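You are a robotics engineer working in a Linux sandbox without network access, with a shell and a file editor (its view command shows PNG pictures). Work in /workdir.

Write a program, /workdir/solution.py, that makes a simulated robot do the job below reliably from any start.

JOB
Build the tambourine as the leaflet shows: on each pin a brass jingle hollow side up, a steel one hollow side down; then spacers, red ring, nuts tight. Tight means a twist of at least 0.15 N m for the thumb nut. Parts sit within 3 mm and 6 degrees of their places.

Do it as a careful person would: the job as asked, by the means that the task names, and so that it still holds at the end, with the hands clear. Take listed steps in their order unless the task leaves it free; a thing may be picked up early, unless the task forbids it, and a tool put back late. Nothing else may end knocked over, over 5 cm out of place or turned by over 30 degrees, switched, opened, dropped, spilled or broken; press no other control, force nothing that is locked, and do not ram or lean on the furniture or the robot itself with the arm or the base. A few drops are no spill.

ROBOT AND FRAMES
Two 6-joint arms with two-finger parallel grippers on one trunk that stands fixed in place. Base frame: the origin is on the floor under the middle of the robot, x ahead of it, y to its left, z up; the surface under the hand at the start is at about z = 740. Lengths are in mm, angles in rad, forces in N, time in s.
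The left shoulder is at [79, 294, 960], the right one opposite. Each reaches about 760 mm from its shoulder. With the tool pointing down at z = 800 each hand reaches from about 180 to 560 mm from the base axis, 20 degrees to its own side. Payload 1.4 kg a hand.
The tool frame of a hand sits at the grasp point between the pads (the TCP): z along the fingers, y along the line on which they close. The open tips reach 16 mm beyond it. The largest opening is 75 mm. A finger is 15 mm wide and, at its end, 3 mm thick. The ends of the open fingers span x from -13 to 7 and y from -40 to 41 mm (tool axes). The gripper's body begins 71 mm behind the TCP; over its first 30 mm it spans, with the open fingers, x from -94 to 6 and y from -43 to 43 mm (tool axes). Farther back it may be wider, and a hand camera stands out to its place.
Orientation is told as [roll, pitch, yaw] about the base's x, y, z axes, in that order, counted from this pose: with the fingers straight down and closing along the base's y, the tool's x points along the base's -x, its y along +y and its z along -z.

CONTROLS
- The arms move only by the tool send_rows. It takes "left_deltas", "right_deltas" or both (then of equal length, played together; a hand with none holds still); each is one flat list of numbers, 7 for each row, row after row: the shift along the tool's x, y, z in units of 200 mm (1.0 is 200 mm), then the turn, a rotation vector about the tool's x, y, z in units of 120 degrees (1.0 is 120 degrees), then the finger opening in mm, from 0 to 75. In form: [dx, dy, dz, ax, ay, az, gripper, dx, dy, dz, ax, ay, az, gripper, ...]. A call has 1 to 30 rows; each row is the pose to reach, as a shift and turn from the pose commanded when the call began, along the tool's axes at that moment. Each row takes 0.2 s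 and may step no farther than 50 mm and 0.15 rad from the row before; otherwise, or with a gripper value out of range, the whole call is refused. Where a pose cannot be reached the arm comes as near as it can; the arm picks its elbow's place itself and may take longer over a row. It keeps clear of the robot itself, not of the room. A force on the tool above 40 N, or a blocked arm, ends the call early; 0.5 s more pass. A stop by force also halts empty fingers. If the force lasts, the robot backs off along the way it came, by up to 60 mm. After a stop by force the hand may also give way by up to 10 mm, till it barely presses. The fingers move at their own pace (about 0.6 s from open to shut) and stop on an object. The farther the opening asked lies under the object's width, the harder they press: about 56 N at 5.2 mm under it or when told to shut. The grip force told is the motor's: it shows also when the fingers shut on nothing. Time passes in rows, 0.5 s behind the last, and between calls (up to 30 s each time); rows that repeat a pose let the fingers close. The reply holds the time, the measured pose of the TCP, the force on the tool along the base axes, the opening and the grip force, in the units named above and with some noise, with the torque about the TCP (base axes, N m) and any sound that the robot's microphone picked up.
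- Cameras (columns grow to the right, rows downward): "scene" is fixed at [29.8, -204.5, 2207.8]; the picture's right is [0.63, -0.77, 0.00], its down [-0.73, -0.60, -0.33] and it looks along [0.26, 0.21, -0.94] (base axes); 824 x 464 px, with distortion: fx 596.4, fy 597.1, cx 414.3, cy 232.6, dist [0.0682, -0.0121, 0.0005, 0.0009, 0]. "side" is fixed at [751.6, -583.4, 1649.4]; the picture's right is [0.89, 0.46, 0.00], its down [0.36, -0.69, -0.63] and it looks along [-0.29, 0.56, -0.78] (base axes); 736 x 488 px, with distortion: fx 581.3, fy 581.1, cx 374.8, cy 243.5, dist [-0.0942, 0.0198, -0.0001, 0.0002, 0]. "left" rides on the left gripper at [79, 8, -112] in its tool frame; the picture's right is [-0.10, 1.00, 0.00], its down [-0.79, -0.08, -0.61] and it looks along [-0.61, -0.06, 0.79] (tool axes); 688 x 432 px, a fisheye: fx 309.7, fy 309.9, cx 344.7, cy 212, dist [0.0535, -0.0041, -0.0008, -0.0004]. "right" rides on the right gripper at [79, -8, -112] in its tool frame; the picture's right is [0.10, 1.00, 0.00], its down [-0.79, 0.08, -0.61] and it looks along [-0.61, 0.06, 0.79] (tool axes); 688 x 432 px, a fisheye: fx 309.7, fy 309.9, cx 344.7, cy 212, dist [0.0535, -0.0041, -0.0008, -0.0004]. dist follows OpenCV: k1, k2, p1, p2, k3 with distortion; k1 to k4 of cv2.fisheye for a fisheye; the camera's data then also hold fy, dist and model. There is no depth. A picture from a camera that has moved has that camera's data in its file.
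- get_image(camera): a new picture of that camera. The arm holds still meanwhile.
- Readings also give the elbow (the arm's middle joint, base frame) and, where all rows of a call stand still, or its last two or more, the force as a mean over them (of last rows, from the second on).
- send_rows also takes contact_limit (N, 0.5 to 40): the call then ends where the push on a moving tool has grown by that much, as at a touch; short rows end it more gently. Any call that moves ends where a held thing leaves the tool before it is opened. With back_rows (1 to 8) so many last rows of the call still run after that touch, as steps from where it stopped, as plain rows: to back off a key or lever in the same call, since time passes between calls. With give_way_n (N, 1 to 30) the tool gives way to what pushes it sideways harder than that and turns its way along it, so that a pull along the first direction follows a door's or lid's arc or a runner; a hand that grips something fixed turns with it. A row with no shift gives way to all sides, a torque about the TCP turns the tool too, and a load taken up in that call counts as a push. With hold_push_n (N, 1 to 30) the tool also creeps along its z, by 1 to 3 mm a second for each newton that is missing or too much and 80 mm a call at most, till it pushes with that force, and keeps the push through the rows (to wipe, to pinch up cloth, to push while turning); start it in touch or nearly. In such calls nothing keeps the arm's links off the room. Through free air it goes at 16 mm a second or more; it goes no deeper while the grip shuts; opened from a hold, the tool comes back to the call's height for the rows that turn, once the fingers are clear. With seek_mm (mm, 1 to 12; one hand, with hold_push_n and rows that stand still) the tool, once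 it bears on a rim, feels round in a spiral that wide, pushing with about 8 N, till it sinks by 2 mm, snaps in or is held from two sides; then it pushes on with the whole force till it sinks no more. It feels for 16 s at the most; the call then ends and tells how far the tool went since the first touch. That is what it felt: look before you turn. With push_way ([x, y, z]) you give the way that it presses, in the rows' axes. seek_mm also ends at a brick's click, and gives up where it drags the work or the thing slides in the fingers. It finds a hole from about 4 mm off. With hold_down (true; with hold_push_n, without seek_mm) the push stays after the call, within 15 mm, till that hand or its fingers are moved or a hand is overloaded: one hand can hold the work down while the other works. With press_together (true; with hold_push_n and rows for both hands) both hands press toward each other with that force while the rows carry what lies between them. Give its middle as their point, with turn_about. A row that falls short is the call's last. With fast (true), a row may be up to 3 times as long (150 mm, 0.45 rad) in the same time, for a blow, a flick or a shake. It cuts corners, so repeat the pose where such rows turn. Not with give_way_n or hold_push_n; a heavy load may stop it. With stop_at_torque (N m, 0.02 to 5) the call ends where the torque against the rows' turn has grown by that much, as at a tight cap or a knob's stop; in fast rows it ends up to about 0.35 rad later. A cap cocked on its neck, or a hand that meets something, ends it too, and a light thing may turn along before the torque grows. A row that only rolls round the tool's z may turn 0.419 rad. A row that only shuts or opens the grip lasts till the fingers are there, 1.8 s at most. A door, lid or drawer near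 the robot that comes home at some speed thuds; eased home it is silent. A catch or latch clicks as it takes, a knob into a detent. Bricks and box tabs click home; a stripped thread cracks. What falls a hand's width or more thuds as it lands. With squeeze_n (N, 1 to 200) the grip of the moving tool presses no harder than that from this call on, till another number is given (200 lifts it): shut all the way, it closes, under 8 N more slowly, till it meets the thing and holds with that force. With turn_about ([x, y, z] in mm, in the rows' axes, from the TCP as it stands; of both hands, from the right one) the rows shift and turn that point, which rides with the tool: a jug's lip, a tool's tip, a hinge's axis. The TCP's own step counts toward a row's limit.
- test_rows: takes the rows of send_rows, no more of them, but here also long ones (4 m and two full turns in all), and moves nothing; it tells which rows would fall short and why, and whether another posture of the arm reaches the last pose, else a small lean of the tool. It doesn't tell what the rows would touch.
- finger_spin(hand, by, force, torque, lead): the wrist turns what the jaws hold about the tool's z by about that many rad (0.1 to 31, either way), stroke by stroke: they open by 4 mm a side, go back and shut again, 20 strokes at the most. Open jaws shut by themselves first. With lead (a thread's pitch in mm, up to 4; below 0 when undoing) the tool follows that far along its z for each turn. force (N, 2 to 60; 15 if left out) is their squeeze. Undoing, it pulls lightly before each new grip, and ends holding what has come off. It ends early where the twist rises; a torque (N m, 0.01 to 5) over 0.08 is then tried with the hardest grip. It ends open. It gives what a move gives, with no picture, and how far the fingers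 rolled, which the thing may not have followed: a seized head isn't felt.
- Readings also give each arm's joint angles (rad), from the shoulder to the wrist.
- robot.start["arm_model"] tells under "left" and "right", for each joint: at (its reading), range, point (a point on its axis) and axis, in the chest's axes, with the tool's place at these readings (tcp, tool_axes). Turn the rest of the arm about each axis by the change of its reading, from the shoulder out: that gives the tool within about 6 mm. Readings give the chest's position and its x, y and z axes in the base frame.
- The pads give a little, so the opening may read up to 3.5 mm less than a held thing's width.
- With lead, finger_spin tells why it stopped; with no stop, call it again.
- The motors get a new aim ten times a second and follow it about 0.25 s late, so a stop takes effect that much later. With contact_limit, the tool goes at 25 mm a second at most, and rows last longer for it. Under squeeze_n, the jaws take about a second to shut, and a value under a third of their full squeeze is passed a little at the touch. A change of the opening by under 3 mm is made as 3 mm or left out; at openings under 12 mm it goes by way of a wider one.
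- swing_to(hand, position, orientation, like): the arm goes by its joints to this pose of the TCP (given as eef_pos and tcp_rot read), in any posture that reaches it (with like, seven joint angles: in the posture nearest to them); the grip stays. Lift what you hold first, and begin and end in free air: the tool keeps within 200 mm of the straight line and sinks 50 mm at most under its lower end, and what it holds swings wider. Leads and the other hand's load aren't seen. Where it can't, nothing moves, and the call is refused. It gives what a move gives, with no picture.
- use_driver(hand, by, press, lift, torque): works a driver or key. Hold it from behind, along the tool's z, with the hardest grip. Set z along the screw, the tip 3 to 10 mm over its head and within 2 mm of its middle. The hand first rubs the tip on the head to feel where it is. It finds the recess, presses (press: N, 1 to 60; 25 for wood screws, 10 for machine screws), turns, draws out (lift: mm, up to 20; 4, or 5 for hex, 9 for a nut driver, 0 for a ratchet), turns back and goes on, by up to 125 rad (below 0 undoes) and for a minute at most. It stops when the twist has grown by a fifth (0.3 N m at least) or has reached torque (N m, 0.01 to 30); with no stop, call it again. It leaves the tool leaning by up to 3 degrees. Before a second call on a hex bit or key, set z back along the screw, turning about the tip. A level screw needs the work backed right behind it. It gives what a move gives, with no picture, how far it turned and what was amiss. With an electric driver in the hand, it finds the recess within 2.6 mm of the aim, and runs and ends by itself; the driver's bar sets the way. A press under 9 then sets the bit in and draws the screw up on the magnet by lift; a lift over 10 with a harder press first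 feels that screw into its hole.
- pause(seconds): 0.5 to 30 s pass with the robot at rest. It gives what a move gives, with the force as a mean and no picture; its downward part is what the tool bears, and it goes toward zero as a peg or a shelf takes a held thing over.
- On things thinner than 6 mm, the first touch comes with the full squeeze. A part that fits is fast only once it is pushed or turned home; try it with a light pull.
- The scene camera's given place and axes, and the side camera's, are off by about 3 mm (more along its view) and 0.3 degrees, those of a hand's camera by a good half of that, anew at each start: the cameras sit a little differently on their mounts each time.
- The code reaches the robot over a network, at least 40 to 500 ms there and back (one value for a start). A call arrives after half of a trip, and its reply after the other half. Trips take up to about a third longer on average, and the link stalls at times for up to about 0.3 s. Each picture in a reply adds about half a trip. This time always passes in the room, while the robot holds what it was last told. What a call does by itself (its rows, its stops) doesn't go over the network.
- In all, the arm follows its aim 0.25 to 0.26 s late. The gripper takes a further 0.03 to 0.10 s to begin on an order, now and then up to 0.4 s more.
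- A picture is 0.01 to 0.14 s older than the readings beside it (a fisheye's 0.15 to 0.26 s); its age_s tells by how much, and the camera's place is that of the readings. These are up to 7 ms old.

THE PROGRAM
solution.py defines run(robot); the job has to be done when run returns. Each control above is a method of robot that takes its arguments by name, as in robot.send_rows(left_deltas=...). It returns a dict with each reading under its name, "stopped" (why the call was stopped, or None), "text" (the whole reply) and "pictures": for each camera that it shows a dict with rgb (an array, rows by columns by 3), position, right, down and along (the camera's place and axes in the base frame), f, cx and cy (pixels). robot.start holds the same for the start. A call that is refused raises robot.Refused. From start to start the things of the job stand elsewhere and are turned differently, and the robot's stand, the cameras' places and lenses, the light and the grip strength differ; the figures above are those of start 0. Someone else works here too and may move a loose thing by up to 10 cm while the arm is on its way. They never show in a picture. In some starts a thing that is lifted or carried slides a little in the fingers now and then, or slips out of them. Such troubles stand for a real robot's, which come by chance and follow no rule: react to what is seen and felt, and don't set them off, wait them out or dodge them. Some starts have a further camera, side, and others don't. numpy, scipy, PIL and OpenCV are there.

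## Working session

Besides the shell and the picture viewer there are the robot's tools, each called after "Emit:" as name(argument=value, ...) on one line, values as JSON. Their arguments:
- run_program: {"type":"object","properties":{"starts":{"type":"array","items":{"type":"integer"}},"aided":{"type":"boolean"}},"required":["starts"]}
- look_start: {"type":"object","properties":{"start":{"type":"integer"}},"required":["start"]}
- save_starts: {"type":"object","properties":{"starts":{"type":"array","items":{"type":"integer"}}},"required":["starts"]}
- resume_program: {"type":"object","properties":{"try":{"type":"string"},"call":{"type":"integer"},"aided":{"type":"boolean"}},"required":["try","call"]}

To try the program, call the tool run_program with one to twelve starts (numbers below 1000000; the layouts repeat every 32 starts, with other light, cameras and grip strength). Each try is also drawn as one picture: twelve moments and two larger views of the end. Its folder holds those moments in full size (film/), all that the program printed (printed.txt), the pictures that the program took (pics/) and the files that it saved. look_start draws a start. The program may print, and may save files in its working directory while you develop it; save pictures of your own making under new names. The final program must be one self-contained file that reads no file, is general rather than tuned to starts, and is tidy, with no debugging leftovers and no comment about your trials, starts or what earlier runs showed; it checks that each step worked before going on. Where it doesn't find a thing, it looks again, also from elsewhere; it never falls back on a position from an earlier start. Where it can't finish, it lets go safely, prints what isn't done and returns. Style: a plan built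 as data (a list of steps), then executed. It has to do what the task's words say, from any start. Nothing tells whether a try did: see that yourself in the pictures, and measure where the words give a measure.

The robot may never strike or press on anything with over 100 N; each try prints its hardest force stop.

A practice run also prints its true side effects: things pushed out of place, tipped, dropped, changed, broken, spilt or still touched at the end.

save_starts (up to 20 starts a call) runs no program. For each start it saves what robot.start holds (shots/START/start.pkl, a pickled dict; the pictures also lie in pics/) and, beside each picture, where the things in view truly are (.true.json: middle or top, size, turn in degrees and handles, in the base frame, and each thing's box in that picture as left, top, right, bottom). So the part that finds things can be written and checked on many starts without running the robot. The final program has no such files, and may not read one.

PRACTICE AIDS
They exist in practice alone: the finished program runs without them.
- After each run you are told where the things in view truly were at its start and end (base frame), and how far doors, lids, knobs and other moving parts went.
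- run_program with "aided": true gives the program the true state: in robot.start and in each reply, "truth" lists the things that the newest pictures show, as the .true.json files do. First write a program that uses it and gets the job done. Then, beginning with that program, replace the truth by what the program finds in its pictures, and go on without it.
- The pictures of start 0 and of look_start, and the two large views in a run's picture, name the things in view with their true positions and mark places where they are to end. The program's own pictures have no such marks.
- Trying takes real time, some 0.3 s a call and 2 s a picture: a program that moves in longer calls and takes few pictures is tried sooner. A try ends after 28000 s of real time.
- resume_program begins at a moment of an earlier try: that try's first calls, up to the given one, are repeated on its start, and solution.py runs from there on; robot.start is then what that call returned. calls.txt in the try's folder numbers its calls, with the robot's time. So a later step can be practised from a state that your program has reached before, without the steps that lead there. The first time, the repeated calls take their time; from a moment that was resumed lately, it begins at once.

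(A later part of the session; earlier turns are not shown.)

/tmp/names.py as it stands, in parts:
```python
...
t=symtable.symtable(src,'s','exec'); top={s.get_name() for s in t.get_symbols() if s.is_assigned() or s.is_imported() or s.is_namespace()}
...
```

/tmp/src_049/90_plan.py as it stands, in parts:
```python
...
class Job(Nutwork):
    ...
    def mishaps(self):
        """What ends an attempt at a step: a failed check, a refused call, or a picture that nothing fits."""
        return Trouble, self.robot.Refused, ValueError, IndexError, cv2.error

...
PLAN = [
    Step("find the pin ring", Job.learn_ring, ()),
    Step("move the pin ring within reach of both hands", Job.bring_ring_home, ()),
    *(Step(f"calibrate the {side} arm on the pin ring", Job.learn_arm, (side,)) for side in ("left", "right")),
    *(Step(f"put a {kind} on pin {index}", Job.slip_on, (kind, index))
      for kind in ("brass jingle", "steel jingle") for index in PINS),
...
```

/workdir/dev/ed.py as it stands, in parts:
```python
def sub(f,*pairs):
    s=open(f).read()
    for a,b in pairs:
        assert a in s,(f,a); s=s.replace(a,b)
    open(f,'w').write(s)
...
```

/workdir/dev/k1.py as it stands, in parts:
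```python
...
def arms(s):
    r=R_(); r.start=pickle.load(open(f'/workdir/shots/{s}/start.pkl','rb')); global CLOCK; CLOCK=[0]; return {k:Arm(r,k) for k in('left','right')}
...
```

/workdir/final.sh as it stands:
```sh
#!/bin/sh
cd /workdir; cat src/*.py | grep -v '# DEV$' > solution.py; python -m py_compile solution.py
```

```bash
cd /workdir && python - <<'E'
exec(open('dev/ed.py').read())
s=open('src/10_geometry.py').read()
open('src/10_geometry.py','w').write('''"""Builds a tambourine: brass and steel jingles on the pins, spacers on the studs, the red ring, and tight nuts.

The fixed cameras find the parts roughly; the hands' cameras measure them closely and, on the pin ring, calibrate
the arms. PLAN, at the end of the file, lists the steps. Each one checks its result and is tried again if it fails.
"""
'''+s)
sub('src/90_plan.py',("ValueError, IndexError, cv2.error","ValueError, IndexError, ArithmeticError, cv2.error"))
E
cat src/30_fit.py; sed -n 98,110p src/20_view.py
```

```text
# ------------------------------------------------------------------------ fitting outlines to edges

class Pose:
    """Place and axes of a part (origin on its axis, z along it), and how well a picture bears it out."""

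    def __init__(self, t, R=np.eye(3), share=0.0, count=0, weight=None):
        self.t, self.R = np.array(t, float), R
        self.share, self.count, self.weight = share, count, weight

    def place(self, points):
        return points @ self.R.T + self.t

    def post(self, index, z):
        """Point at height z on one of the nine posts or holes of a ring."""
        return self.place(BOLT_CIRCLE * ray(index * POST_STEP) + z * UP)

    @property
    def yaw(self):
        return bearing(self.R[:, 0])


def wall_outline(eye, radius, low, high, bevel, facing=1, count=120):
    """Outline of a round wall with rounded edges, seen from the eye: points, tangents, outward directions, weights.

    Where the wall itself is in view its foot bounds it. A wall that mirrors the mat shows no foot
    (low is None): there the top edge serves, for the rough fit alone.
    """
    out = ray(np.arange(count) * 2 * np.pi / count)
    along = np.cross(UP, out)
    outward = facing * np.cross(along, eye - radius * out - high * UP)
    outward /= norm(outward, axis=1)[:, None]
    top = outward[:, 2] > 0
    heights = np.where(top, high - bevel, high - bevel if low is None else low + bevel)
    points = (radius - facing * bevel) * out + heights[:, None] * UP + bevel * outward
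    return points, along, outward, np.where(top, 1.0, 0.0 if low is None else 0.3)


def join(*outlines):
    return tuple(np.concatenate(column) for column in zip(*outlines))


def ring_outline(low=None, top=BLACK_HEIGHT, bevel=BLACK_BEVEL, hidden=()):
    """Outline of a ring, less what lies behind the level discs (middle, radius) in `hidden`."""
    def outline(eye):
        edges = join(wall_outline(eye, RING_OUT, low, top, bevel, 1, 240),
                     wall_outline(eye, RING_IN, low, top, bevel, -1, 190))
        points, shown = edges[0], np.ones(len(edges[0]), bool)
        for middle, radius in hidden:
            passing = points + (eye - points) * ((middle[2] - points[:, 2]) / (eye[2] - points[:, 2]))[:, None]
            shown &= norm(passing - middle, axis=1) > radius
        return tuple(column[shown] for column in edges)

    return outline


RED_OUTLINE = ring_outline(0.0, RED_HEIGHT, RED_BEVEL)


def black_edge(inside, outside, inside_matness, outside_matness):
    return (outside_matness > 0.55) & (inside_matness < 0.7 * outside_matness) & (inside_matness > -0.6)


def red_edge(inside, outside, inside_matness, outside_matness):
    return (inside_matness < -1.2) & (outside_matness > 0.4 * inside_matness)


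def find_edges(view, points, along, outward, reach, test):
    """Search across the outline, reach pixels each way, for the edge that passes the colour test."""
    start = view.pixels(points)
    tangent = view.pixels(points + 0.5 * along) - start
    tangent /= norm(tangent, axis=1)[:, None] + 1e-9
    normal = tangent[:, ::-1] * [1, -1]
    normal *= np.sign((normal * (view.pixels(points + 0.5 * outward) - start)).sum(1))[:, None]
    offsets = np.arange(-reach - 3, reach + 3.01, 0.5)
    line = start[:, None] + normal[:, None] * offsets[:, None]
    colour = sum(sample(view.image, line + k * tangent[:, None]) for k in (-1, 0, 1)) / 3
    matness, free = sample(view.matness, line), sample(view.free, line) > 0.99
    x = np.arange(-5, 6) / 2
    slope = (x * np.exp(-x * x / 1.5)).astype(np.float32)
    change = cv2.filter2D(colour, -1, slope[None] / slope[slope > 0].sum())
    if test is steel_edge:  # steel mirrors light and dark, so only the change of hue tells its edge
        change = 2 * (change - change.mean(2, keepdims=True))
    strength = norm(change, axis=2)
    inside, outside = np.s_[:, 1:-11], np.s_[:, 11:-1]
    middle, before, after = strength[:, 6:-6], strength[:, 5:-7], strength[:, 7:-5]
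    seen = free[inside] & free[outside]
    good = seen & (middle >= before) & (middle >= after) & (middle > 8) & test(
        colour[inside], colour[outside], matness[inside], matness[outside])
    score = good * middle / (1 + (offsets[6:-6] / (reach + 1)) ** 2)
    best = np.arange(len(start)), score.argmax(1)
    shift = offsets[6:-6][best[1]] + 0.25 * (before[best] - after[best]) / np.minimum(
        before[best] - 2 * middle[best] + after[best], -1e-6)
    return start + normal * shift[:, None], normal, good[best], seen[:, seen.shape[1] // 2]


def adjust(view, points, pixels, normals, weights, pose, prior, spread, scale):
    """Move the pose so that its points lie on the measured edges, held to the prior by its spread."""
    R, t = pose.R, pose.t
    for _ in range(5):
        arms = points @ R.T
        here = view.pixels(arms + t)
        misses = ((here - pixels) * normals).sum(1)
        rates = np.stack([((view.pixels(arms + t + 0.1 * e) - here) * normals).sum(1) / 0.1
                          for e in np.eye(3)], 1)
        rates = np.hstack([np.cross(arms, rates), rates])
        w = weights / (1 + (misses / scale) ** 2) / (2 * scale) ** 2
        weight = rates.T @ (rates * w[:, None])
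        away = np.r_[turn_of(R @ prior.R.T), t - prior.t]
        step = -np.linalg.solve(weight + np.diag(spread ** -2.0), rates.T @ (w * misses) + away / spread ** 2)
        R, t = turn(step[:3]) @ R, t + step[3:]
    return Pose(t, R, weight=weight), misses


def fit(view, outline, test, prior, spread, reaches, start=None, extra=None, fixed=()):
    """Fit a part's outline to the picture with narrowing searches. spread: three in rad, three in mm."""
    pose, spread = start or prior, np.array(spread, float)
    for reach in reaches:
        points, along, outward, weights = outline((view.p - pose.t) @ pose.R)
        pixels, normals, found, seen = find_edges(
            view, pose.place(points), along @ pose.R.T, outward @ pose.R.T, reach, test)
        if found.sum() + 3 * len(fixed) < 6:
            return Pose(prior.t, prior.R)
        marks = points[found], pixels[found], normals[found], np.maximum(weights[found], 0.3 * (reach > 5))
        marks = join(marks, *fixed, *(extra(view, pose) if extra and reach < 3 else ()))
        pose, misses = adjust(view, *marks, pose, prior, spread, max(0.35, reach / 5))
    close = np.abs(misses[:found.sum()]) < 1.0
    pose.count = int((close & (weights[found] > 0)).sum())
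    pose.share = (weights[found] * close).sum() / max(weights[seen | found].sum(), 1)
    return pose


def post_profile(view, pose, index, reach, bare=14.0):
    """How well a post of the pin ring shows at sideways offsets (mm) from its expected place."""
    radius, heights = (STUD_RADIUS, np.linspace(37, 45, 9)) if index in STUDS else (
        PIN_RADIUS, np.arange(bare, 31.1))
    axis = np.array([pose.post(index, z) for z in heights])
    side = np.cross(pose.R[:, 2], axis[0] - view.p)
    side /= norm(side)
    offsets = np.arange(-reach - 5, reach + 5.01, 0.125)
    line = view.pixels(axis[:, None] + side * offsets[:, None])
    rows = sample(view.free, line).min(1) > 0.99
    if rows.sum() < 7 or norm(line[0, 0] - line[-1, 0]) < 0.3 * np.ptp(heights):
        return None
    x = np.arange(-8, 9) / 8
    slope = (x * np.exp(-x * x / 0.18)).astype(np.float32)
    edges = np.sqrt(norm(cv2.filter2D(sample(view.image, line[rows]), -1, slope[None]), axis=2)).mean(0)
    n = round(8 * radius)
    score = np.roll(edges, n) + np.roll(edges, -n) - 0.7 * (np.roll(edges, n + 8) + np.roll(edges, -n - 8))
    return offsets[40:-40], score[40:-40], heights[rows].mean(), side


def post_marks(view, pose, posts=range(9), bare=14.0):
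    """The posts' sideways places in the picture, as marks for the fit."""
    marks = []
    for index in posts:
        profile = post_profile(view, pose, index, 1.8, bare)
        if profile and 0 < profile[1].argmax() < len(profile[0]) - 1 and profile[1].max() > 4:
            offsets, score, z, side = profile
            point = pose.post(index, z) + side * offsets[score.argmax()]
            pixel = view.pixels(point)
            upward = view.pixels(point + pose.R[:, 2]) - pixel
            marks.append(([BOLT_CIRCLE * ray(index * POST_STEP) + z * UP], [pixel],
                          [upward[::-1] * [1, -1] / norm(upward)], [4.0]))
    return marks


def turn_to_posts(view, pose, posts=range(9), bare=14.0):
    """The pose turned about its axis till its posts lie on those in the picture, and how well they show."""
    best, fine = (0.0, 0.0), np.radians(np.arange(-5, 5.01, 0.2))
    for coarse in np.radians(np.arange(-60, 60, 10)):
        trial, total = Pose(pose.t, pose.R @ turn(coarse * UP)), 0 * fine
        for index in posts:
            profile = post_profile(view, trial, index, 8, bare)
            if profile:
                offsets, score, _, side = profile
                shifts = BOLT_CIRCLE * fine * (trial.R @ ray(index * POST_STEP + np.pi / 2) @ side)
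                total += np.interp(shifts, offsets, score) * (1.5 if index in STUDS else 1)
        best = max(best, (total.max(), coarse + fine[total.argmax()]))
    return Pose(pose.t, pose.R @ turn(best[1] * UP)), best[0]


def hole_patch(view, pose, index, top):
    """How dark the red ring's face is round one of its holes, and the points of that patch."""
    grid = np.arange(-6.5, 6.6, 0.5)
    local = np.stack(np.broadcast_arrays(grid[:, None], grid[None], 0), -1)
    points = pose.post(index, top) + local @ pose.R.T
    pixels, r = view.pixels(points), norm(local, axis=2)
    if sample(view.free, pixels).min() < 0.99:
        return None
    colour = sample(view.image, pixels)
    red = colour[..., 0] - colour[..., 1]
    face = np.median(red[r > 5.5])
    return (np.clip(1 - red / face, 0, 1) * (r < 6.5), points) if face > 15 else None


def hole_marks(view, pose, holes=range(9), top=RED_HEIGHT):
    """The middles of the red ring's holes in the picture, as marks for the fit."""
    marks = []
    for index in holes:
        patch = hole_patch(view, pose, index, top)
        weights = np.clip(patch[0] - 0.35, 0, 0.3) if patch else np.zeros(1)
        if weights.sum() > 8:
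            pixel = view.pixels((patch[1] * weights[..., None]).sum((0, 1)) / weights.sum())
            marks.append(([BOLT_CIRCLE * ray(index * POST_STEP) + top * UP] * 2, [pixel] * 2, np.eye(2), [4.0] * 2))
    return marks


def turn_to_holes(view, pose, top=RED_HEIGHT, holes=range(9)):
    """The red ring's pose turned, by half a step at most, till its holes lie on those in the picture."""
    angles = np.arange(720) * np.pi / 360
    pixels = view.pixels(pose.place(np.array([r * ray(angles) + top * UP for r in (85.5, 86.2, 87, 87.8, 88.5)])))
    colour = sample(view.image, pixels).mean(0)
    red = colour[:, 0] - colour[:, 1]
    face = np.minimum(np.roll(red, 8), np.roll(red, -8))
    dark = (1 - red / np.maximum(face, 10)).clip(0, 1) * (face > 15)
    dark *= np.min([np.roll(sample(view.free, pixels).min(0), shift) for shift in (-8, 0, 8)], axis=0) > 0.99
    folded = np.roll(dark, 40).reshape(9, 80)[list(holes)].sum(0)
    phase = (np.convolve(folded, [1, 2, 3, 2, 1], "same").argmax() - 40) * np.pi / 360
    return Pose(pose.t, pose.R @ turn(phase * UP))


def turn_to_wide_holes(view, pose):
    """The red ring's pose turned till its wide holes lie on those in the picture, and how surely they do."""
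    pose = turn_to_holes(view, pose)
    patches = {index: hole_patch(view, pose, index, RED_HEIGHT) for index in range(9)}
    areas = {index: (patch[0] > 0.5).sum() / 4 for index, patch in patches.items() if patch}
    excess = np.zeros(3)
    for index, area in areas.items():
        excess[index % 3] += area - np.mean([areas[k % 9] for k in (index - 1, index + 1) if k % 9 in areas] or [area])
    say("holes", np.round(list(areas.values())), list(areas), excess)  # DEV
    return Pose(pose.t, pose.R @ turn(excess.argmax() * POST_STEP * UP)), (excess.max() - np.median(excess)) / 20


def coverage(view, colour, pose, inner, outer):
    """How much of a level annulus round the pose shows this colour, as far as the picture shows it."""
    pixels = view.pixels(pose.place(np.linspace(inner, outer, 8)[:, None, None] * ray(np.arange(48) * np.pi / 24)))
    free = sample(view.free, pixels)
    return (sample(view.colours[colour], pixels) * free).sum() / free.sum() if free.mean() > 0.4 else np.nan


def turn_to_nuts(view, pose, studs, yaw):
    """The pose turned, from about this yaw, till the nuts on these studs lie on those in the picture; how surely."""
    turns = np.radians(np.arange(-180, 180))
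    pose = Pose(pose.t, pose.R @ turn((yaw - pose.yaw) * UP))
    places = pose.place(BOLT_CIRCLE * ray(turns) + (STUD_TOP + 3) * UP)
    dark = np.nan_to_num([coverage(view, "dark", Pose(place), 2, 13) for place in places])
    score = sum(np.roll(dark, -40 * index) for index in studs)
    best = (score - 0.1 * np.abs(turns)).argmax()
    return Pose(pose.t, pose.R @ turn(turns[best] * UP)), 3 * (score[best] - np.percentile(score, 75))


def bead_outline(eye):
    """Where a steel jingle's rounded rim stops showing as steel: on the near side it mirrors the ground."""
    out = ray(np.arange(120) * np.pi / 60)
    points, along = (PARTS["steel jingle"].radius - 1) * out, np.cross(UP, out)
    sight = (eye - points) / norm(eye - points, axis=1)[:, None]
    outward = np.cross(along, sight)
    outward /= norm(outward, axis=1)[:, None]
    return points + outward * (0.8 - 0.45 * (out * sight).sum(1))[:, None], along, outward, np.ones(len(out))


def part_outline(kind):
    """Outline of a small round part: the edges of its wall, and the wall's flanks where it is tall."""
    radius, half = PARTS[kind][:2]
    radius, half, bevel = (radius, half, 0.0) if "jingle" in kind else (radius - 0.1, half - 0.1, 1.1)

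    def from_above(eye):
        if kind == "steel jingle":
            return bead_outline(eye)
        points, along, outward, _ = wall_outline(eye, radius, -half, half, bevel, 1, int(40 + 3.5 * radius))
        edges = points, along, outward, np.ones(len(points))
        if "jingle" in kind or norm(eye[:2]) < 3 * radius:
            return edges
        out = np.repeat(ray(bearing(eye) + np.arccos(radius / norm(eye[:2])) * np.array([1, -1])), 6, axis=0)
        heights = np.tile(np.linspace(-0.7, 0.7, 6), 2)[:, None] * half
        return join(edges, (radius * out + heights * UP, 0 * out + UP, out, np.ones(12)))

    def outline(eye):
        mirror = np.array([1, 1, np.copysign(1, eye[2])])
        *lines, weights = from_above(eye * mirror)
        return *(line * mirror for line in lines), weights

    return outline


def eye_marks(view, pose, height, radius, reach=2.0):
    """The middle of a small part's hole in the picture, as a mark for the fit."""
    step, size = 0.25, np.ceil(radius + 1.4)
    grid = np.arange(-reach - size, reach + size + 1e-6, step)
    points = pose.place(np.stack(np.broadcast_arrays(grid[:, None], grid[None], height), -1))
    pixels = view.pixels(points)
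    colour, r = np.log(sample(view.image, pixels) + 20), radii(size, step)
    inner, outer = (r < radius - 0.3), (r > radius + 0.3) & (r < size)
    kernel = (inner / inner.sum() - outer / outer.sum()).astype(np.float32)
    n = round(size / step)
    score = norm(cv2.filter2D(colour, -1, kernel), axis=2)[n:-n, n:-n]
    weights = np.clip(score - 0.8 * score.max(), 0, None)
    if score.max() < 0.15 or weights[1:-1, 1:-1].sum() < 0.97 * weights.sum():
        return []
    pixel = view.pixels((points[n:-n, n:-n] * weights[..., None]).sum((0, 1)) / weights.sum())
    return [([height * UP] * 2, [pixel] * 2, np.eye(2), [10.0] * 2)]


def yellowness(colour):
    return np.log((colour[..., 1] + 6) / (colour[..., 2] + 6))


def brass_edge(inside, outside, inside_matness, outside_matness):
    return (yellowness(inside) > 0.3) & (yellowness(inside) > yellowness(outside) + 0.12) & (inside_matness < 0.5)


def steel_edge(inside, outside, inside_matness, outside_matness):
    plain = (yellowness(inside) < 0.45) & (inside_matness > -0.6) & (inside_matness < 0.8)
    return plain & (np.ptp(outside, axis=-1) > np.ptp(inside, axis=-1) + 6)


def spacer_edge(inside, outside, inside_matness, outside_matness):
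    return ((inside[..., 0] > 1.1 * outside[..., 0]) | (outside_matness < 0.3)
            | (outside_matness > inside_matness + 0.25)) & (np.abs(inside_matness) < 1.0)


def nut_edge(inside, outside, inside_matness, outside_matness):
    return inside.max(-1) < 0.65 * outside.max(-1)


EDGES = {"brass jingle": brass_edge, "steel jingle": steel_edge, "spacer": spacer_edge, "nut": nut_edge}


def see_part(view, kind, prior, spread, reaches):
    return fit(view, part_outline(kind), EDGES[kind], prior, spread, reaches)
def plan_view(view, layer, centre, z, half, step):
    """A layer of the picture drawn onto the level plane z: values, their visibility, and the points."""
    grid = np.arange(-half, half + 1e-6, step)
    points = np.stack(np.broadcast_arrays(centre[0] + grid[:, None], centre[1] + grid[None], z), -1)
    pixels = view.pixels(points)
    return sample(layer, pixels), sample(view.free, pixels), points


def radii(half, step):
    grid = np.arange(-half, half + 1e-6, step)
    return np.hypot(grid[:, None], grid[None])
```

```bash
cd /workdir && ./final.sh && awk 'length>120' solution.py; wc -l solution.py; python /tmp/names.py | tail -3; grep -n -i "say(\|truth\|record(\|CALLS\|CLOCK\b\|open(\|pickle\|DEV\|trial\b\|start [0-9]\|run [0-9]\|TODO\|debug" solution.py | grep -v "trial\.\|trial =\|= trial\|trial if\|lambda trial" | head -20; grep -n "print(" solution.py; python - <<'E'
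import ast,builtins,symtable
src=open('/workdir/solution.py').read()
top=symtable.symtable(src,'s','exec'); defined={s.get_name() for s in top.get_symbols() if s.is_assigned() or s.is_imported() or s.is_namespace()}|set(dir(builtins))
def walk(t):
    for s in t.get_symbols():
        if s.is_global() and s.is_referenced() and s.get_name() not in defined: print('undefined',t.get_name(),s.get_name())
    for c in t.get_children(): walk(c)
walk(top); print('names ok')
E
```

```text
2639 solution.py
unused local press_on facing
unused top {'run'}
unread attrs set()
526:        trial, total = Pose(pose.t, pose.R @ turn(coarse * UP)), 0 * fine
528:            profile = post_profile(view, trial, index, 8, bare)
2628:            print(f"{step.what}: {trouble}")
2637:            print("not done:", "; ".join(step.what for step in PLAN[number:]))
2639:    print("the tambourine is built")
names ok
```

```bash
cd /workdir && rm -rf /tmp/src_050; cp -r src /tmp/src_050; cp solution.py /tmp/final_050.py; md5sum solution.py
```

```text
e9a497fcc102c90a5a631f837e8b8ea5  solution.py
```

Emit:
run_program(starts=[133,134,136,108,109,110,112,113,114,115,116,117])

```text
start 133: the program ran to its end; ended at 1954 s after 814 calls; force stops 0; side effects: none; picture: runs/050_start133/film.png
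truly, at the start (base frame, mm): pin ring middle [586.0, -29.0, 763.0], turned -89.0 degrees; top ring middle [578.0, 245.0, 745.0], turned -95.0 degrees; brass jingle middle [386.0, -254.0, 761.0], turned -76.0 degrees; steel jingle middle [537.0, -215.0, 761.0], turned -76.0 degrees; brass jingle middle [406.0, -329.0, 761.0], turned -76.0 degrees; steel jingle middle [557.0, -290.0, 761.0], turned -76.0 degrees; brass jingle middle [425.0, -405.0, 761.0], turned -76.0 degrees; steel jingle middle [576.0, -366.0, 761.0], turned -76.0 degrees; brass jingle middle [462.0, -234.0, 761.0], turned -76.0 degrees; steel jingle middle [613.0, -195.0, 761.0], turned -76.0 degrees; brass jingle middle [481.0, -310.0, 761.0], turned -76.0 degrees; steel jingle middle [632.0, -271.0, 761.0], turned -76.0 degrees; brass jingle middle [501.0, -385.0, 761.0], turned -76.0 degrees; steel jingle middle [652.0, -346.0, 761.0], turned -76.0 degrees; spacer middle [431.0, 304.0, 748.0], turned -47.0 degrees; spacer middle [270.0, 252.0, 748.0], turned 117.0 degrees
truly, at the end (base frame, mm): pin ring middle [337.0, 43.0, 763.0], turned -90.0 degrees; top ring middle [337.0, 43.0, 773.0], turned -90.0 degrees; brass jingle middle [404.0, 99.0, 755.0], turned -89.0 degrees; steel jingle middle [404.0, 100.0, 760.0], turned -102.0 degrees; brass jingle middle [352.0, 130.0, 755.0], turned 17.0 degrees; steel jingle middle [352.0, 129.0, 760.0], turned 32.0 degrees; brass jingle middle [254.0, 72.0, 755.0], turned 35.0 degrees; steel jingle middle [254.0, 72.0, 760.0], turned 94.0 degrees; brass jingle middle [254.0, 12.0, 755.0], turned 12.0 degrees; steel jingle middle [255.0, 12.0, 760.0], turned 9.0 degrees; brass jingle middle [352.0, -44.0, 755.0], turned 76.0 degrees; steel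 jingle middle [352.0, -43.0, 760.0], turned 61.0 degrees; brass jingle middle [404.0, -14.0, 755.0], turned 26.0 degrees; steel jingle middle [405.0, -13.0, 760.0], turned 23.0 degrees; spacer middle [293.0, 119.0, 760.0], turned -176.0 degrees; spacer middle [425.0, 44.0, 760.0], turned 19.0 degrees
the tambourine is built

start 134: the program ran to its end; ended at 2138 s after 950 calls; force stops 0; side effects: none; picture: runs/050_start134/film.png
truly, at the start (base frame, mm): pin ring middle [512.0, 142.0, 763.0], turned -95.0 degrees; top ring middle [576.0, 472.0, 745.0], turned 19.0 degrees; brass jingle middle [347.0, -57.0, 761.0], turned -93.0 degrees; steel jingle middle [503.0, -66.0, 761.0], turned -93.0 degrees; brass jingle middle [343.0, -134.0, 761.0], turned -93.0 degrees; steel jingle middle [498.0, -144.0, 761.0], turned -93.0 degrees; brass jingle middle [338.0, -212.0, 761.0], turned -93.0 degrees; steel jingle middle [494.0, -222.0, 761.0], turned -93.0 degrees; brass jingle middle [425.0, -61.0, 761.0], turned -93.0 degrees; steel jingle middle [581.0, -70.0, 761.0], turned -93.0 degrees; brass jingle middle [421.0, -139.0, 761.0], turned -93.0 degrees; steel jingle middle [576.0, -148.0, 761.0], turned -93.0 degrees; brass jingle middle [416.0, -217.0, 761.0], turned -93.0 degrees; steel jingle middle [572.0, -226.0, 761.0], turned -93.0 degrees; spacer middle [728.0, 64.0, 748.0], turned -96.0 degrees; spacer middle [375.0, 238.0, 748.0], turned 31.0 degrees
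truly, at the end (base frame, mm): pin ring middle [345.0, 107.0, 763.0], turned -79.0 degrees; top ring middle [344.0, 107.0, 773.0], turned 161.0 degrees; steel jingle middle [400.0, 175.0, 760.0], turned -123.0 degrees; brass jingle middle [269.0, 61.0, 755.0], turned -168.0 degrees; steel jingle middle [258.0, 121.0, 760.0], turned -94.0 degrees; brass jingle middle [258.0, 121.0, 755.0], turned -10.0 degrees; steel jingle middle [344.0, 194.0, 760.0], turned -4.0 degrees; steel jingle middle [421.0, 63.0, 760.0], turned -15.0 degrees; steel jingle middle [376.0, 25.0, 760.0], turned 0.0 degrees; brass jingle middle [375.0, 24.0, 755.0], turned -148.0 degrees; steel jingle middle [269.0, 62.0, 760.0], turned 3.0 degrees; spacer middle [315.0, 24.0, 760.0], turned -48.0 degrees; spacer middle [431.0, 123.0, 760.0], turned -72.0 degrees; spacer middle [287.0, 174.0, 760.0], turned 168.0 degrees; thumb nut middle [287.0, 173.0, 786.0], turned -40.0 degrees; thumb nut middle [431.0, 123.0, 786.0], turned -35.0 degrees
screw a nut tight on stud 3: the left hand stopped: stopped in row 6 (left hand): the held thing left the tool; the commanded pose is now the measured one
the tambourine is built

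start 136: the program ran to its end; ended at 1863 s after 812 calls; force stops 0; side effects: none; picture: runs/050_start136/film.png
truly, at the start (base frame, mm): pin ring middle [431.0, 73.0, 763.0], turned 94.0 degrees; top ring middle [616.0, 331.0, 745.0], turned -174.0 degrees; brass jingle middle [425.0, -223.0, 761.0], turned -75.0 degrees; steel jingle middle [575.0, -182.0, 761.0], turned -75.0 degrees; brass jingle middle [445.0, -298.0, 761.0], turned -75.0 degrees; steel jingle middle [596.0, -257.0, 761.0], turned -75.0 degrees; brass jingle middle [466.0, -373.0, 761.0], turned -75.0 degrees; steel jingle middle [616.0, -332.0, 761.0], turned -75.0 degrees; brass jingle middle [500.0, -202.0, 761.0], turned -75.0 degrees; steel jingle middle [651.0, -161.0, 761.0], turned -75.0 degrees; brass jingle middle [521.0, -277.0, 761.0], turned -75.0 degrees; steel jingle middle [671.0, -236.0, 761.0], turned -75.0 degrees; brass jingle middle [541.0, -353.0, 761.0], turned -75.0 degrees; steel jingle middle [692.0, -312.0, 761.0], turned -75.0 degrees; spacer middle [476.0, 409.0, 748.0], turned 72.0 degrees; spacer middle [394.0, 515.0, 748.0], turned -122.0 degrees
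truly, at the end (base frame, mm): pin ring middle [351.0, 37.0, 763.0], turned 41.0 degrees; top ring middle [351.0, 38.0, 773.0], turned 161.0 degrees; brass jingle middle [405.0, 106.0, 755.0], turned -96.0 degrees; steel jingle middle [405.0, 106.0, 760.0], turned -105.0 degrees; brass jingle middle [349.0, 125.0, 755.0], turned -118.0 degrees; steel jingle middle [348.0, 125.0, 760.0], turned -124.0 degrees; brass jingle middle [264.0, 50.0, 755.0], turned -109.0 degrees; steel jingle middle [264.0, 50.0, 760.0], turned 86.0 degrees; brass jingle middle [276.0, -9.0, 755.0], turned -113.0 degrees; steel jingle middle [276.0, -9.0, 760.0], turned 24.0 degrees; brass jingle middle [382.0, -45.0, 755.0], turned -126.0 degrees; steel jingle middle [383.0, -44.0, 760.0], turned 26.0 degrees; brass jingle middle [428.0, -5.0, 755.0], turned 86.0 degrees; steel jingle middle [428.0, -6.0, 760.0], turned 26.0 degrees; spacer middle [294.0, 103.0, 760.0], turned -71.0 degrees; spacer middle [437.0, 54.0, 760.0], turned 90.0 degrees
the tambourine is built

start 108: the program ran to its end; ended at 1890 s after 904 calls; force stops 0; side effects: none; picture: runs/050_start108/film.png
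truly, at the start (base frame, mm): pin ring middle [474.0, -20.0, 763.0], turned 173.0 degrees; top ring middle [638.0, 369.0, 745.0], turned 7.0 degrees; brass jingle middle [377.0, -262.0, 761.0], turned -75.0 degrees; steel jingle middle [527.0, -221.0, 761.0], turned -75.0 degrees; brass jingle middle [397.0, -337.0, 761.0], turned -75.0 degrees; steel jingle middle [548.0, -296.0, 761.0], turned -75.0 degrees; brass jingle middle [418.0, -413.0, 761.0], turned -75.0 degrees; steel jingle middle [568.0, -372.0, 761.0], turned -75.0 degrees; brass jingle middle [452.0, -242.0, 761.0], turned -75.0 degrees; steel jingle middle [603.0, -201.0, 761.0], turned -75.0 degrees; brass jingle middle [473.0, -317.0, 761.0], turned -75.0 degrees; steel jingle middle [623.0, -276.0, 761.0], turned -75.0 degrees; brass jingle middle [493.0, -392.0, 761.0], turned -75.0 degrees; steel jingle middle [644.0, -351.0, 761.0], turned -75.0 degrees; spacer middle [402.0, 144.0, 748.0], turned 122.0 degrees; spacer middle [610.0, -68.0, 748.0], turned 36.0 degrees
truly, at the end (base frame, mm): pin ring middle [328.0, 43.0, 763.0], turned 169.0 degrees; top ring middle [328.0, 43.0, 773.0], turned -71.0 degrees; brass jingle middle [374.0, 118.0, 755.0], turned 31.0 degrees; steel jingle middle [373.0, 118.0, 760.0], turned -77.0 degrees; brass jingle middle [315.0, 129.0, 755.0], turned -105.0 degrees; steel jingle middle [314.0, 129.0, 760.0], turned 170.0 degrees; brass jingle middle [241.0, 44.0, 755.0], turned 48.0 degrees; steel jingle middle [241.0, 44.0, 760.0], turned 33.0 degrees; brass jingle middle [260.0, -13.0, 755.0], turned -119.0 degrees; steel jingle middle [260.0, -13.0, 760.0], turned 18.0 degrees; brass jingle middle [371.0, -35.0, 755.0], turned -117.0 degrees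; steel jingle middle [372.0, -35.0, 760.0], turned 37.0 degrees; brass jingle middle [411.0, 11.0, 755.0], turned 42.0 degrees; steel jingle middle [411.0, 11.0, 760.0], turned 36.0 degrees; spacer middle [411.0, 72.0, 760.0], turned 41.0 degrees; spacer middle [312.0, -43.0, 760.0], turned 138.0 degrees
put the red ring on: the red ring is not where it was
the tambourine is built

start 109: the program ran to its end; ended at 2238 s after 880 calls; force stops 0; side effects: none; picture: runs/050_start109/film.png
truly, at the start (base frame, mm): pin ring middle [528.0, 131.0, 763.0], turned -171.0 degrees; top ring middle [649.0, 597.0, 745.0], turned 164.0 degrees; brass jingle middle [352.0, -30.0, 761.0], turned -92.0 degrees; steel jingle middle [508.0, -34.0, 761.0], turned -92.0 degrees; brass jingle middle [349.0, -108.0, 761.0], turned -92.0 degrees; steel jingle middle [505.0, -112.0, 761.0], turned -92.0 degrees; brass jingle middle [347.0, -186.0, 761.0], turned -92.0 degrees; steel jingle middle [503.0, -190.0, 761.0], turned -92.0 degrees; brass jingle middle [430.0, -32.0, 761.0], turned -92.0 degrees; steel jingle middle [585.0, -37.0, 761.0], turned -92.0 degrees; brass jingle middle [427.0, -110.0, 761.0], turned -92.0 degrees; steel jingle middle [583.0, -115.0, 761.0], turned -92.0 degrees; brass jingle middle [425.0, -188.0, 761.0], turned -92.0 degrees; steel jingle middle [581.0, -193.0, 761.0], turned -92.0 degrees; spacer middle [475.0, 316.0, 748.0], turned 19.0 degrees; spacer middle [523.0, 399.0, 748.0], turned 144.0 degrees
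truly, at the end (base frame, mm): pin ring middle [350.0, 138.0, 763.0], turned 163.0 degrees; top ring middle [350.0, 138.0, 773.0], turned 163.0 degrees; brass jingle middle [403.0, 208.0, 755.0], turned -121.0 degrees; steel jingle middle [403.0, 209.0, 760.0], turned -128.0 degrees; brass jingle middle [277.0, 89.0, 755.0], turned -136.0 degrees; steel jingle middle [263.0, 148.0, 760.0], turned 144.0 degrees; steel jingle middle [345.0, 226.0, 760.0], turned -13.0 degrees; steel jingle middle [428.0, 98.0, 760.0], turned -8.0 degrees; brass jingle middle [428.0, 98.0, 755.0], turned -28.0 degrees; steel jingle middle [384.0, 57.0, 760.0], turned 38.0 degrees; brass jingle middle [384.0, 57.0, 755.0], turned 45.0 degrees; steel jingle middle [277.0, 89.0, 760.0], turned 3.0 degrees; spacer middle [435.0, 158.0, 760.0], turned -95.0 degrees; spacer middle [290.0, 202.0, 760.0], turned -19.0 degrees; spacer middle [324.0, 54.0, 760.0], turned 172.0 degrees; thumb nut middle [290.0, 202.0, 786.0], turned 84.0 degrees
the tambourine is built

start 110: the program ran to its end; ended at 1773 s after 834 calls; force stops 0; side effects: none; picture: runs/050_start110/film.png
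truly, at the start (base frame, mm): pin ring middle [515.0, 80.0, 763.0], turned -91.0 degrees; top ring middle [639.0, 376.0, 745.0], turned 159.0 degrees; brass jingle middle [395.0, -74.0, 761.0], turned -99.0 degrees; steel jingle middle [549.0, -98.0, 761.0], turned -99.0 degrees; brass jingle middle [383.0, -151.0, 761.0], turned -99.0 degrees; steel jingle middle [537.0, -175.0, 761.0], turned -99.0 degrees; brass jingle middle [371.0, -229.0, 761.0], turned -99.0 degrees; steel jingle middle [525.0, -252.0, 761.0], turned -99.0 degrees; brass jingle middle [472.0, -86.0, 761.0], turned -99.0 degrees; steel jingle middle [626.0, -110.0, 761.0], turned -99.0 degrees; brass jingle middle [460.0, -163.0, 761.0], turned -99.0 degrees; steel jingle middle [614.0, -187.0, 761.0], turned -99.0 degrees; brass jingle middle [448.0, -240.0, 761.0], turned -99.0 degrees; steel jingle middle [602.0, -264.0, 761.0], turned -99.0 degrees; spacer middle [640.0, 209.0, 748.0], turned 25.0 degrees; spacer middle [499.0, 218.0, 748.0], turned -28.0 degrees
truly, at the end (base frame, mm): pin ring middle [343.0, 87.0, 763.0], turned -84.0 degrees; top ring middle [342.0, 87.0, 773.0], turned -84.0 degrees; brass jingle middle [403.0, 150.0, 755.0], turned 122.0 degrees; steel jingle middle [257.0, 108.0, 760.0], turned 38.0 degrees; brass jingle middle [257.0, 108.0, 755.0], turned -16.0 degrees; steel jingle middle [349.0, 174.0, 760.0], turned -14.0 degrees; brass jingle middle [349.0, 174.0, 755.0], turned -85.0 degrees; steel jingle middle [403.0, 150.0, 760.0], turned -92.0 degrees; brass jingle middle [415.0, 38.0, 755.0], turned 125.0 degrees; steel jingle middle [415.0, 37.0, 760.0], turned -28.0 degrees; brass jingle middle [367.0, 2.0, 755.0], turned 28.0 degrees; steel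 jingle middle [367.0, 2.0, 760.0], turned 28.0 degrees; brass jingle middle [264.0, 48.0, 755.0], turned -153.0 degrees; steel jingle middle [264.0, 48.0, 760.0], turned -1.0 degrees; spacer middle [307.0, 7.0, 760.0], turned 56.0 degrees; spacer middle [430.0, 96.0, 760.0], turned -142.0 degrees
the tambourine is built

start 112: the program ran to its end; ended at 1969 s after 774 calls; force stops 0; side effects: none; picture: runs/050_start112/film.png
truly, at the start (base frame, mm): pin ring middle [640.0, 138.0, 763.0], turned -73.0 degrees; top ring middle [648.0, 389.0, 745.0], turned -89.0 degrees; brass jingle middle [401.0, -74.0, 761.0], turned -90.0 degrees; steel jingle middle [557.0, -73.0, 761.0], turned -90.0 degrees; brass jingle middle [401.0, -152.0, 761.0], turned -90.0 degrees; steel jingle middle [557.0, -151.0, 761.0], turned -90.0 degrees; brass jingle middle [401.0, -230.0, 761.0], turned -90.0 degrees; steel jingle middle [557.0, -229.0, 761.0], turned -90.0 degrees; brass jingle middle [479.0, -74.0, 761.0], turned -90.0 degrees; steel jingle middle [635.0, -73.0, 761.0], turned -90.0 degrees; brass jingle middle [479.0, -152.0, 761.0], turned -90.0 degrees; steel jingle middle [635.0, -151.0, 761.0], turned -90.0 degrees; brass jingle middle [479.0, -230.0, 761.0], turned -90.0 degrees; steel jingle middle [635.0, -229.0, 761.0], turned -90.0 degrees; spacer middle [297.0, 271.0, 748.0], turned -51.0 degrees; spacer middle [451.0, 179.0, 748.0], turned 175.0 degrees
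truly, at the end (base frame, mm): pin ring middle [339.0, 85.0, 763.0], turned -83.0 degrees; top ring middle [338.0, 85.0, 773.0], turned 37.0 degrees; brass jingle middle [398.0, 150.0, 755.0], turned 135.0 degrees; steel jingle middle [253.0, 103.0, 760.0], turned 0.0 degrees; brass jingle middle [253.0, 104.0, 755.0], turned -74.0 degrees; steel jingle middle [343.0, 172.0, 760.0], turned -13.0 degrees; brass jingle middle [343.0, 172.0, 755.0], turned -3.0 degrees; steel jingle middle [398.0, 149.0, 760.0], turned -80.0 degrees; brass jingle middle [413.0, 37.0, 755.0], turned -63.0 degrees; steel jingle middle [413.0, 38.0, 760.0], turned 13.0 degrees; brass jingle middle [364.0, 0.0, 755.0], turned 39.0 degrees; steel jingle middle [365.0, 0.0, 760.0], turned 35.0 degrees; brass jingle middle [260.0, 44.0, 755.0], turned -138.0 degrees; steel jingle middle [260.0, 44.0, 760.0], turned 0.0 degrees; spacer middle [426.0, 96.0, 760.0], turned -149.0 degrees; spacer middle [305.0, 4.0, 760.0], turned -153.0 degrees
the tambourine is built

start 113: the program ran to its end; ended at 1996 s after 832 calls; force stops 0; side effects: none; picture: runs/050_start113/film.png
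truly, at the start (base frame, mm): pin ring middle [516.0, 136.0, 763.0], turned 167.0 degrees; top ring middle [606.0, 399.0, 745.0], turned -9.0 degrees; brass jingle middle [402.0, -110.0, 761.0], turned -101.0 degrees; steel jingle middle [555.0, -140.0, 761.0], turned -101.0 degrees; brass jingle middle [387.0, -187.0, 761.0], turned -101.0 degrees; steel jingle middle [540.0, -216.0, 761.0], turned -101.0 degrees; brass jingle middle [372.0, -263.0, 761.0], turned -101.0 degrees; steel jingle middle [525.0, -293.0, 761.0], turned -101.0 degrees; brass jingle middle [478.0, -125.0, 761.0], turned -101.0 degrees; steel jingle middle [632.0, -155.0, 761.0], turned -101.0 degrees; brass jingle middle [463.0, -202.0, 761.0], turned -101.0 degrees; steel jingle middle [617.0, -231.0, 761.0], turned -101.0 degrees; brass jingle middle [448.0, -278.0, 761.0], turned -101.0 degrees; steel jingle middle [602.0, -308.0, 761.0], turned -101.0 degrees; spacer middle [571.0, -23.0, 748.0], turned 26.0 degrees; spacer middle [352.0, 90.0, 748.0], turned 101.0 degrees
truly, at the end (base frame, mm): pin ring middle [338.0, 50.0, 763.0], turned 157.0 degrees; top ring middle [337.0, 49.0, 773.0], turned -83.0 degrees; brass jingle middle [259.0, 8.0, 755.0], turned -178.0 degrees; steel jingle middle [252.0, 69.0, 760.0], turned -3.0 degrees; steel jingle middle [341.0, 138.0, 760.0], turned -2.0 degrees; brass jingle middle [397.0, 114.0, 755.0], turned -22.0 degrees; steel jingle middle [398.0, 114.0, 760.0], turned -7.0 degrees; brass jingle middle [411.0, 2.0, 755.0], turned -23.0 degrees; steel jingle middle [411.0, 3.0, 760.0], turned -14.0 degrees; brass jingle middle [363.0, -35.0, 755.0], turned 29.0 degrees; steel jingle middle [364.0, -35.0, 760.0], turned -9.0 degrees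; brass jingle middle [252.0, 69.0, 755.0], turned -3.0 degrees; steel jingle middle [259.0, 8.0, 760.0], turned 2.0 degrees; spacer middle [304.0, -32.0, 760.0], turned -172.0 degrees; spacer middle [285.0, 119.0, 760.0], turned 57.0 degrees; spacer middle [425.0, 60.0, 760.0], turned 15.0 degrees
screw a nut tight on stud 6: the nut is not where it was seen
the tambourine is built

start 114: the program ran to its end; ended at 1748 s after 833 calls; force stops 0; side effects: none; picture: runs/050_start114/film.png
truly, at the start (base frame, mm): pin ring middle [593.0, 92.0, 763.0], turned 85.0 degrees; top ring middle [635.0, 337.0, 745.0], turned -105.0 degrees; brass jingle middle [409.0, -126.0, 761.0], turned -92.0 degrees; steel jingle middle [565.0, -130.0, 761.0], turned -92.0 degrees; brass jingle middle [407.0, -204.0, 761.0], turned -92.0 degrees; steel jingle middle [563.0, -208.0, 761.0], turned -92.0 degrees; brass jingle middle [405.0, -282.0, 761.0], turned -92.0 degrees; steel jingle middle [561.0, -286.0, 761.0], turned -92.0 degrees; brass jingle middle [487.0, -128.0, 761.0], turned -92.0 degrees; steel jingle middle [643.0, -132.0, 761.0], turned -92.0 degrees; brass jingle middle [485.0, -206.0, 761.0], turned -92.0 degrees; steel jingle middle [641.0, -210.0, 761.0], turned -92.0 degrees; brass jingle middle [483.0, -284.0, 761.0], turned -92.0 degrees; steel jingle middle [639.0, -288.0, 761.0], turned -92.0 degrees; spacer middle [410.0, 536.0, 748.0], turned -136.0 degrees; spacer middle [578.0, 562.0, 748.0], turned -65.0 degrees
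truly, at the end (base frame, mm): pin ring middle [339.0, 50.0, 763.0], turned 41.0 degrees; top ring middle [339.0, 50.0, 773.0], turned 41.0 degrees; brass jingle middle [252.0, 63.0, 755.0], turned -15.0 degrees; steel jingle middle [252.0, 62.0, 760.0], turned 5.0 degrees; brass jingle middle [337.0, 137.0, 755.0], turned -154.0 degrees; steel jingle middle [337.0, 138.0, 760.0], turned -40.0 degrees; brass jingle middle [394.0, 118.0, 755.0], turned -103.0 degrees; steel jingle middle [394.0, 119.0, 760.0], turned 14.0 degrees; brass jingle middle [416.0, 8.0, 755.0], turned -6.0 degrees; steel jingle middle [416.0, 8.0, 760.0], turned -3.0 degrees; brass jingle middle [371.0, -32.0, 755.0], turned -154.0 degrees; steel jingle middle [371.0, -32.0, 760.0], turned 0.0 degrees; brass jingle middle [264.0, 3.0, 755.0], turned -133.0 degrees; steel jingle middle [264.0, 3.0, 760.0], turned 14.0 degrees; spacer middle [281.0, 116.0, 760.0], turned 78.0 degrees; spacer middle [311.0, -33.0, 760.0], turned -58.0 degrees
the tambourine is built

start 115: the program ran to its end; ended at 2169 s after 885 calls; force stops 0; side effects: none; picture: runs/050_start115/film.png
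truly, at the start (base frame, mm): pin ring middle [503.0, 117.0, 763.0], turned 4.0 degrees; top ring middle [706.0, 409.0, 745.0], turned 74.0 degrees; brass jingle middle [425.0, -96.0, 761.0], turned -88.0 degrees; steel jingle middle [581.0, -91.0, 761.0], turned -88.0 degrees; brass jingle middle [427.0, -173.0, 761.0], turned -88.0 degrees; steel jingle middle [583.0, -169.0, 761.0], turned -88.0 degrees; brass jingle middle [430.0, -251.0, 761.0], turned -88.0 degrees; steel jingle middle [586.0, -247.0, 761.0], turned -88.0 degrees; brass jingle middle [503.0, -93.0, 761.0], turned -88.0 degrees; steel jingle middle [659.0, -88.0, 761.0], turned -88.0 degrees; brass jingle middle [505.0, -171.0, 761.0], turned -88.0 degrees; steel jingle middle [661.0, -166.0, 761.0], turned -88.0 degrees; brass jingle middle [508.0, -249.0, 761.0], turned -88.0 degrees; steel jingle middle [664.0, -244.0, 761.0], turned -88.0 degrees; spacer middle [661.0, 22.0, 748.0], turned -147.0 degrees; spacer middle [343.0, 207.0, 748.0], turned -63.0 degrees
truly, at the end (base frame, mm): pin ring middle [344.0, 41.0, 763.0], turned 39.0 degrees; top ring middle [344.0, 41.0, 773.0], turned 39.0 degrees; brass jingle middle [258.0, 57.0, 755.0], turned -78.0 degrees; steel jingle middle [257.0, 57.0, 760.0], turned 30.0 degrees; brass jingle middle [345.0, 129.0, 755.0], turned -155.0 degrees; steel jingle middle [345.0, 129.0, 760.0], turned -119.0 degrees; brass jingle middle [401.0, 107.0, 755.0], turned -116.0 degrees; steel jingle middle [401.0, 107.0, 760.0], turned 17.0 degrees; steel jingle middle [419.0, -4.0, 760.0], turned -6.0 degrees; brass jingle middle [373.0, -42.0, 755.0], turned -160.0 degrees; steel jingle middle [372.0, -42.0, 760.0], turned 33.0 degrees; brass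 jingle middle [268.0, -3.0, 755.0], turned -117.0 degrees; steel jingle middle [267.0, -3.0, 760.0], turned 12.0 degrees; spacer middle [313.0, -41.0, 760.0], turned -87.0 degrees; spacer middle [431.0, 55.0, 760.0], turned -165.0 degrees; spacer middle [289.0, 109.0, 760.0], turned -82.0 degrees
the tambourine is built

start 116: the program ran to its end; ended at 1852 s after 877 calls; force stops 0; side effects: none; picture: runs/050_start116/film.png
truly, at the start (base frame, mm): pin ring middle [520.0, 101.0, 763.0], turned 155.0 degrees; top ring middle [563.0, 361.0, 745.0], turned -91.0 degrees; brass jingle middle [293.0, -75.0, 761.0], turned -91.0 degrees; steel jingle middle [449.0, -77.0, 761.0], turned -91.0 degrees; brass jingle middle [292.0, -153.0, 761.0], turned -91.0 degrees; steel jingle middle [448.0, -155.0, 761.0], turned -91.0 degrees; brass jingle middle [291.0, -231.0, 761.0], turned -91.0 degrees; steel jingle middle [447.0, -233.0, 761.0], turned -91.0 degrees; brass jingle middle [371.0, -76.0, 761.0], turned -91.0 degrees; steel jingle middle [527.0, -78.0, 761.0], turned -91.0 degrees; brass jingle middle [370.0, -154.0, 761.0], turned -91.0 degrees; steel jingle middle [526.0, -156.0, 761.0], turned -91.0 degrees; brass jingle middle [369.0, -232.0, 761.0], turned -91.0 degrees; steel jingle middle [525.0, -234.0, 761.0], turned -91.0 degrees; spacer middle [690.0, 167.0, 748.0], turned 11.0 degrees; spacer middle [619.0, 600.0, 748.0], turned -113.0 degrees
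truly, at the end (base frame, mm): pin ring middle [341.0, 89.0, 763.0], turned 159.0 degrees; top ring middle [341.0, 89.0, 773.0], turned -81.0 degrees; brass jingle middle [398.0, 155.0, 755.0], turned -128.0 degrees; steel jingle middle [398.0, 155.0, 760.0], turned -139.0 degrees; brass jingle middle [263.0, 46.0, 755.0], turned -167.0 degrees; steel jingle middle [254.0, 105.0, 760.0], turned -4.0 degrees; brass jingle middle [254.0, 105.0, 755.0], turned -14.0 degrees; steel jingle middle [342.0, 177.0, 760.0], turned 1.0 degrees; brass jingle middle [342.0, 177.0, 755.0], turned -107.0 degrees; steel jingle middle [416.0, 43.0, 760.0], turned -15.0 degrees; brass jingle middle [416.0, 42.0, 755.0], turned -178.0 degrees; steel jingle middle [369.0, 5.0, 760.0], turned -66.0 degrees; brass jingle middle [369.0, 5.0, 755.0], turned -157.0 degrees; steel jingle middle [263.0, 47.0, 760.0], turned 145.0 degrees; spacer middle [309.0, 7.0, 760.0], turned 62.0 degrees; spacer middle [286.0, 157.0, 760.0], turned 113.0 degrees
the tambourine is built

start 117: the program ran to its end; ended at 771 s after 367 calls; force stops 0; side effects: none; picture: runs/050_start117/film.png
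truly, at the start (base frame, mm): pin ring middle [591.0, -17.0, 763.0], turned -92.0 degrees; top ring middle [695.0, 356.0, 745.0], turned -5.0 degrees; brass jingle middle [405.0, -253.0, 761.0], turned -76.0 degrees; steel jingle middle [556.0, -215.0, 761.0], turned -76.0 degrees; brass jingle middle [423.0, -329.0, 761.0], turned -76.0 degrees; steel jingle middle [575.0, -291.0, 761.0], turned -76.0 degrees; brass jingle middle [442.0, -404.0, 761.0], turned -76.0 degrees; steel jingle middle [594.0, -367.0, 761.0], turned -76.0 degrees; brass jingle middle [480.0, -234.0, 761.0], turned -76.0 degrees; steel jingle middle [632.0, -197.0, 761.0], turned -76.0 degrees; brass jingle middle [499.0, -310.0, 761.0], turned -76.0 degrees; steel jingle middle [651.0, -272.0, 761.0], turned -76.0 degrees; brass jingle middle [518.0, -386.0, 761.0], turned -76.0 degrees; steel jingle middle [669.0, -348.0, 761.0], turned -76.0 degrees; spacer middle [604.0, 112.0, 748.0], turned 116.0 degrees; spacer middle [415.0, 111.0, 748.0], turned 69.0 degrees
truly, at the end (base frame, mm): pin ring middle [334.0, 43.0, 763.0], turned -93.0 degrees; top ring middle [695.0, 356.0, 745.0], turned -5.0 degrees; steel jingle middle [451.0, 103.0, 783.0], turned 146.0 degrees; steel jingle middle [378.0, 155.0, 793.0], turned 121.0 degrees; brass jingle middle [253.0, 76.0, 755.0], turned 41.0 degrees; steel jingle middle [337.0, 221.0, 792.0], turned 122.0 degrees; brass jingle middle [250.0, 16.0, 755.0], turned 8.0 degrees; steel jingle middle [355.0, 49.0, 807.0], turned 104.0 degrees; brass jingle middle [345.0, -45.0, 755.0], turned 70.0 degrees; steel jingle middle [313.0, 115.0, 806.0], turned 121.0 degrees; brass jingle middle [398.0, -18.0, 755.0], turned 66.0 degrees; steel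 jingle middle [272.0, 180.0, 806.0], turned 121.0 degrees; spacer middle [625.0, 157.0, 748.0], turned 130.0 degrees; spacer middle [600.0, 220.0, 748.0], turned -83.0 degrees; thumb nut middle [532.0, 307.0, 748.0], turned -42.0 degrees; thumb nut middle [430.0, 391.0, 748.0], turned -67.0 degrees
put a brass jingle on pin 1: the right hand stopped: stopped in row 13 (right hand): the held thing left the tool; the commanded pose is now the measured one
put a steel jingle on pin 1: the right hand is held up on its way to [410. 101. 799.]
put a steel jingle on pin 1: the steel jingle does not show between the fingers
put a steel jingle on pin 2: the steel jingle is not where it was seen
put a steel jingle on pin 2: the steel jingle is not where it was seen
put a steel jingle on pin 2: the left hand is held up on its way to [351. 210. 774.]
put a steel jingle on pin 2: the steel jingle is not where it was seen
put a steel jingle on pin 2: the steel jingle is not where it was seen
put a steel jingle on pin 2: the steel jingle is not where it was seen
put a steel jingle on pin 2: the steel jingle is not where it was seen
put a steel jingle on pin 2: the steel jingle at [168.  59. 759.] is out of reach
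not done: put a steel jingle on pin 2; put a steel jingle on pin 4; put a steel jingle on pin 5; put a steel jingle on pin 7; put a steel jingle on pin 8; put a spacer on stud 0; put a spacer on stud 3; put a spacer on stud 6; put the red ring on; seat the red ring on the spacers; screw a nut tight on stud 0; screw a nut tight on stud 3; screw a nut tight on stud 6; try the nut on stud 0 again; try the nut on stud 3 again; try the nut on stud 6 again; draw the hands back
```

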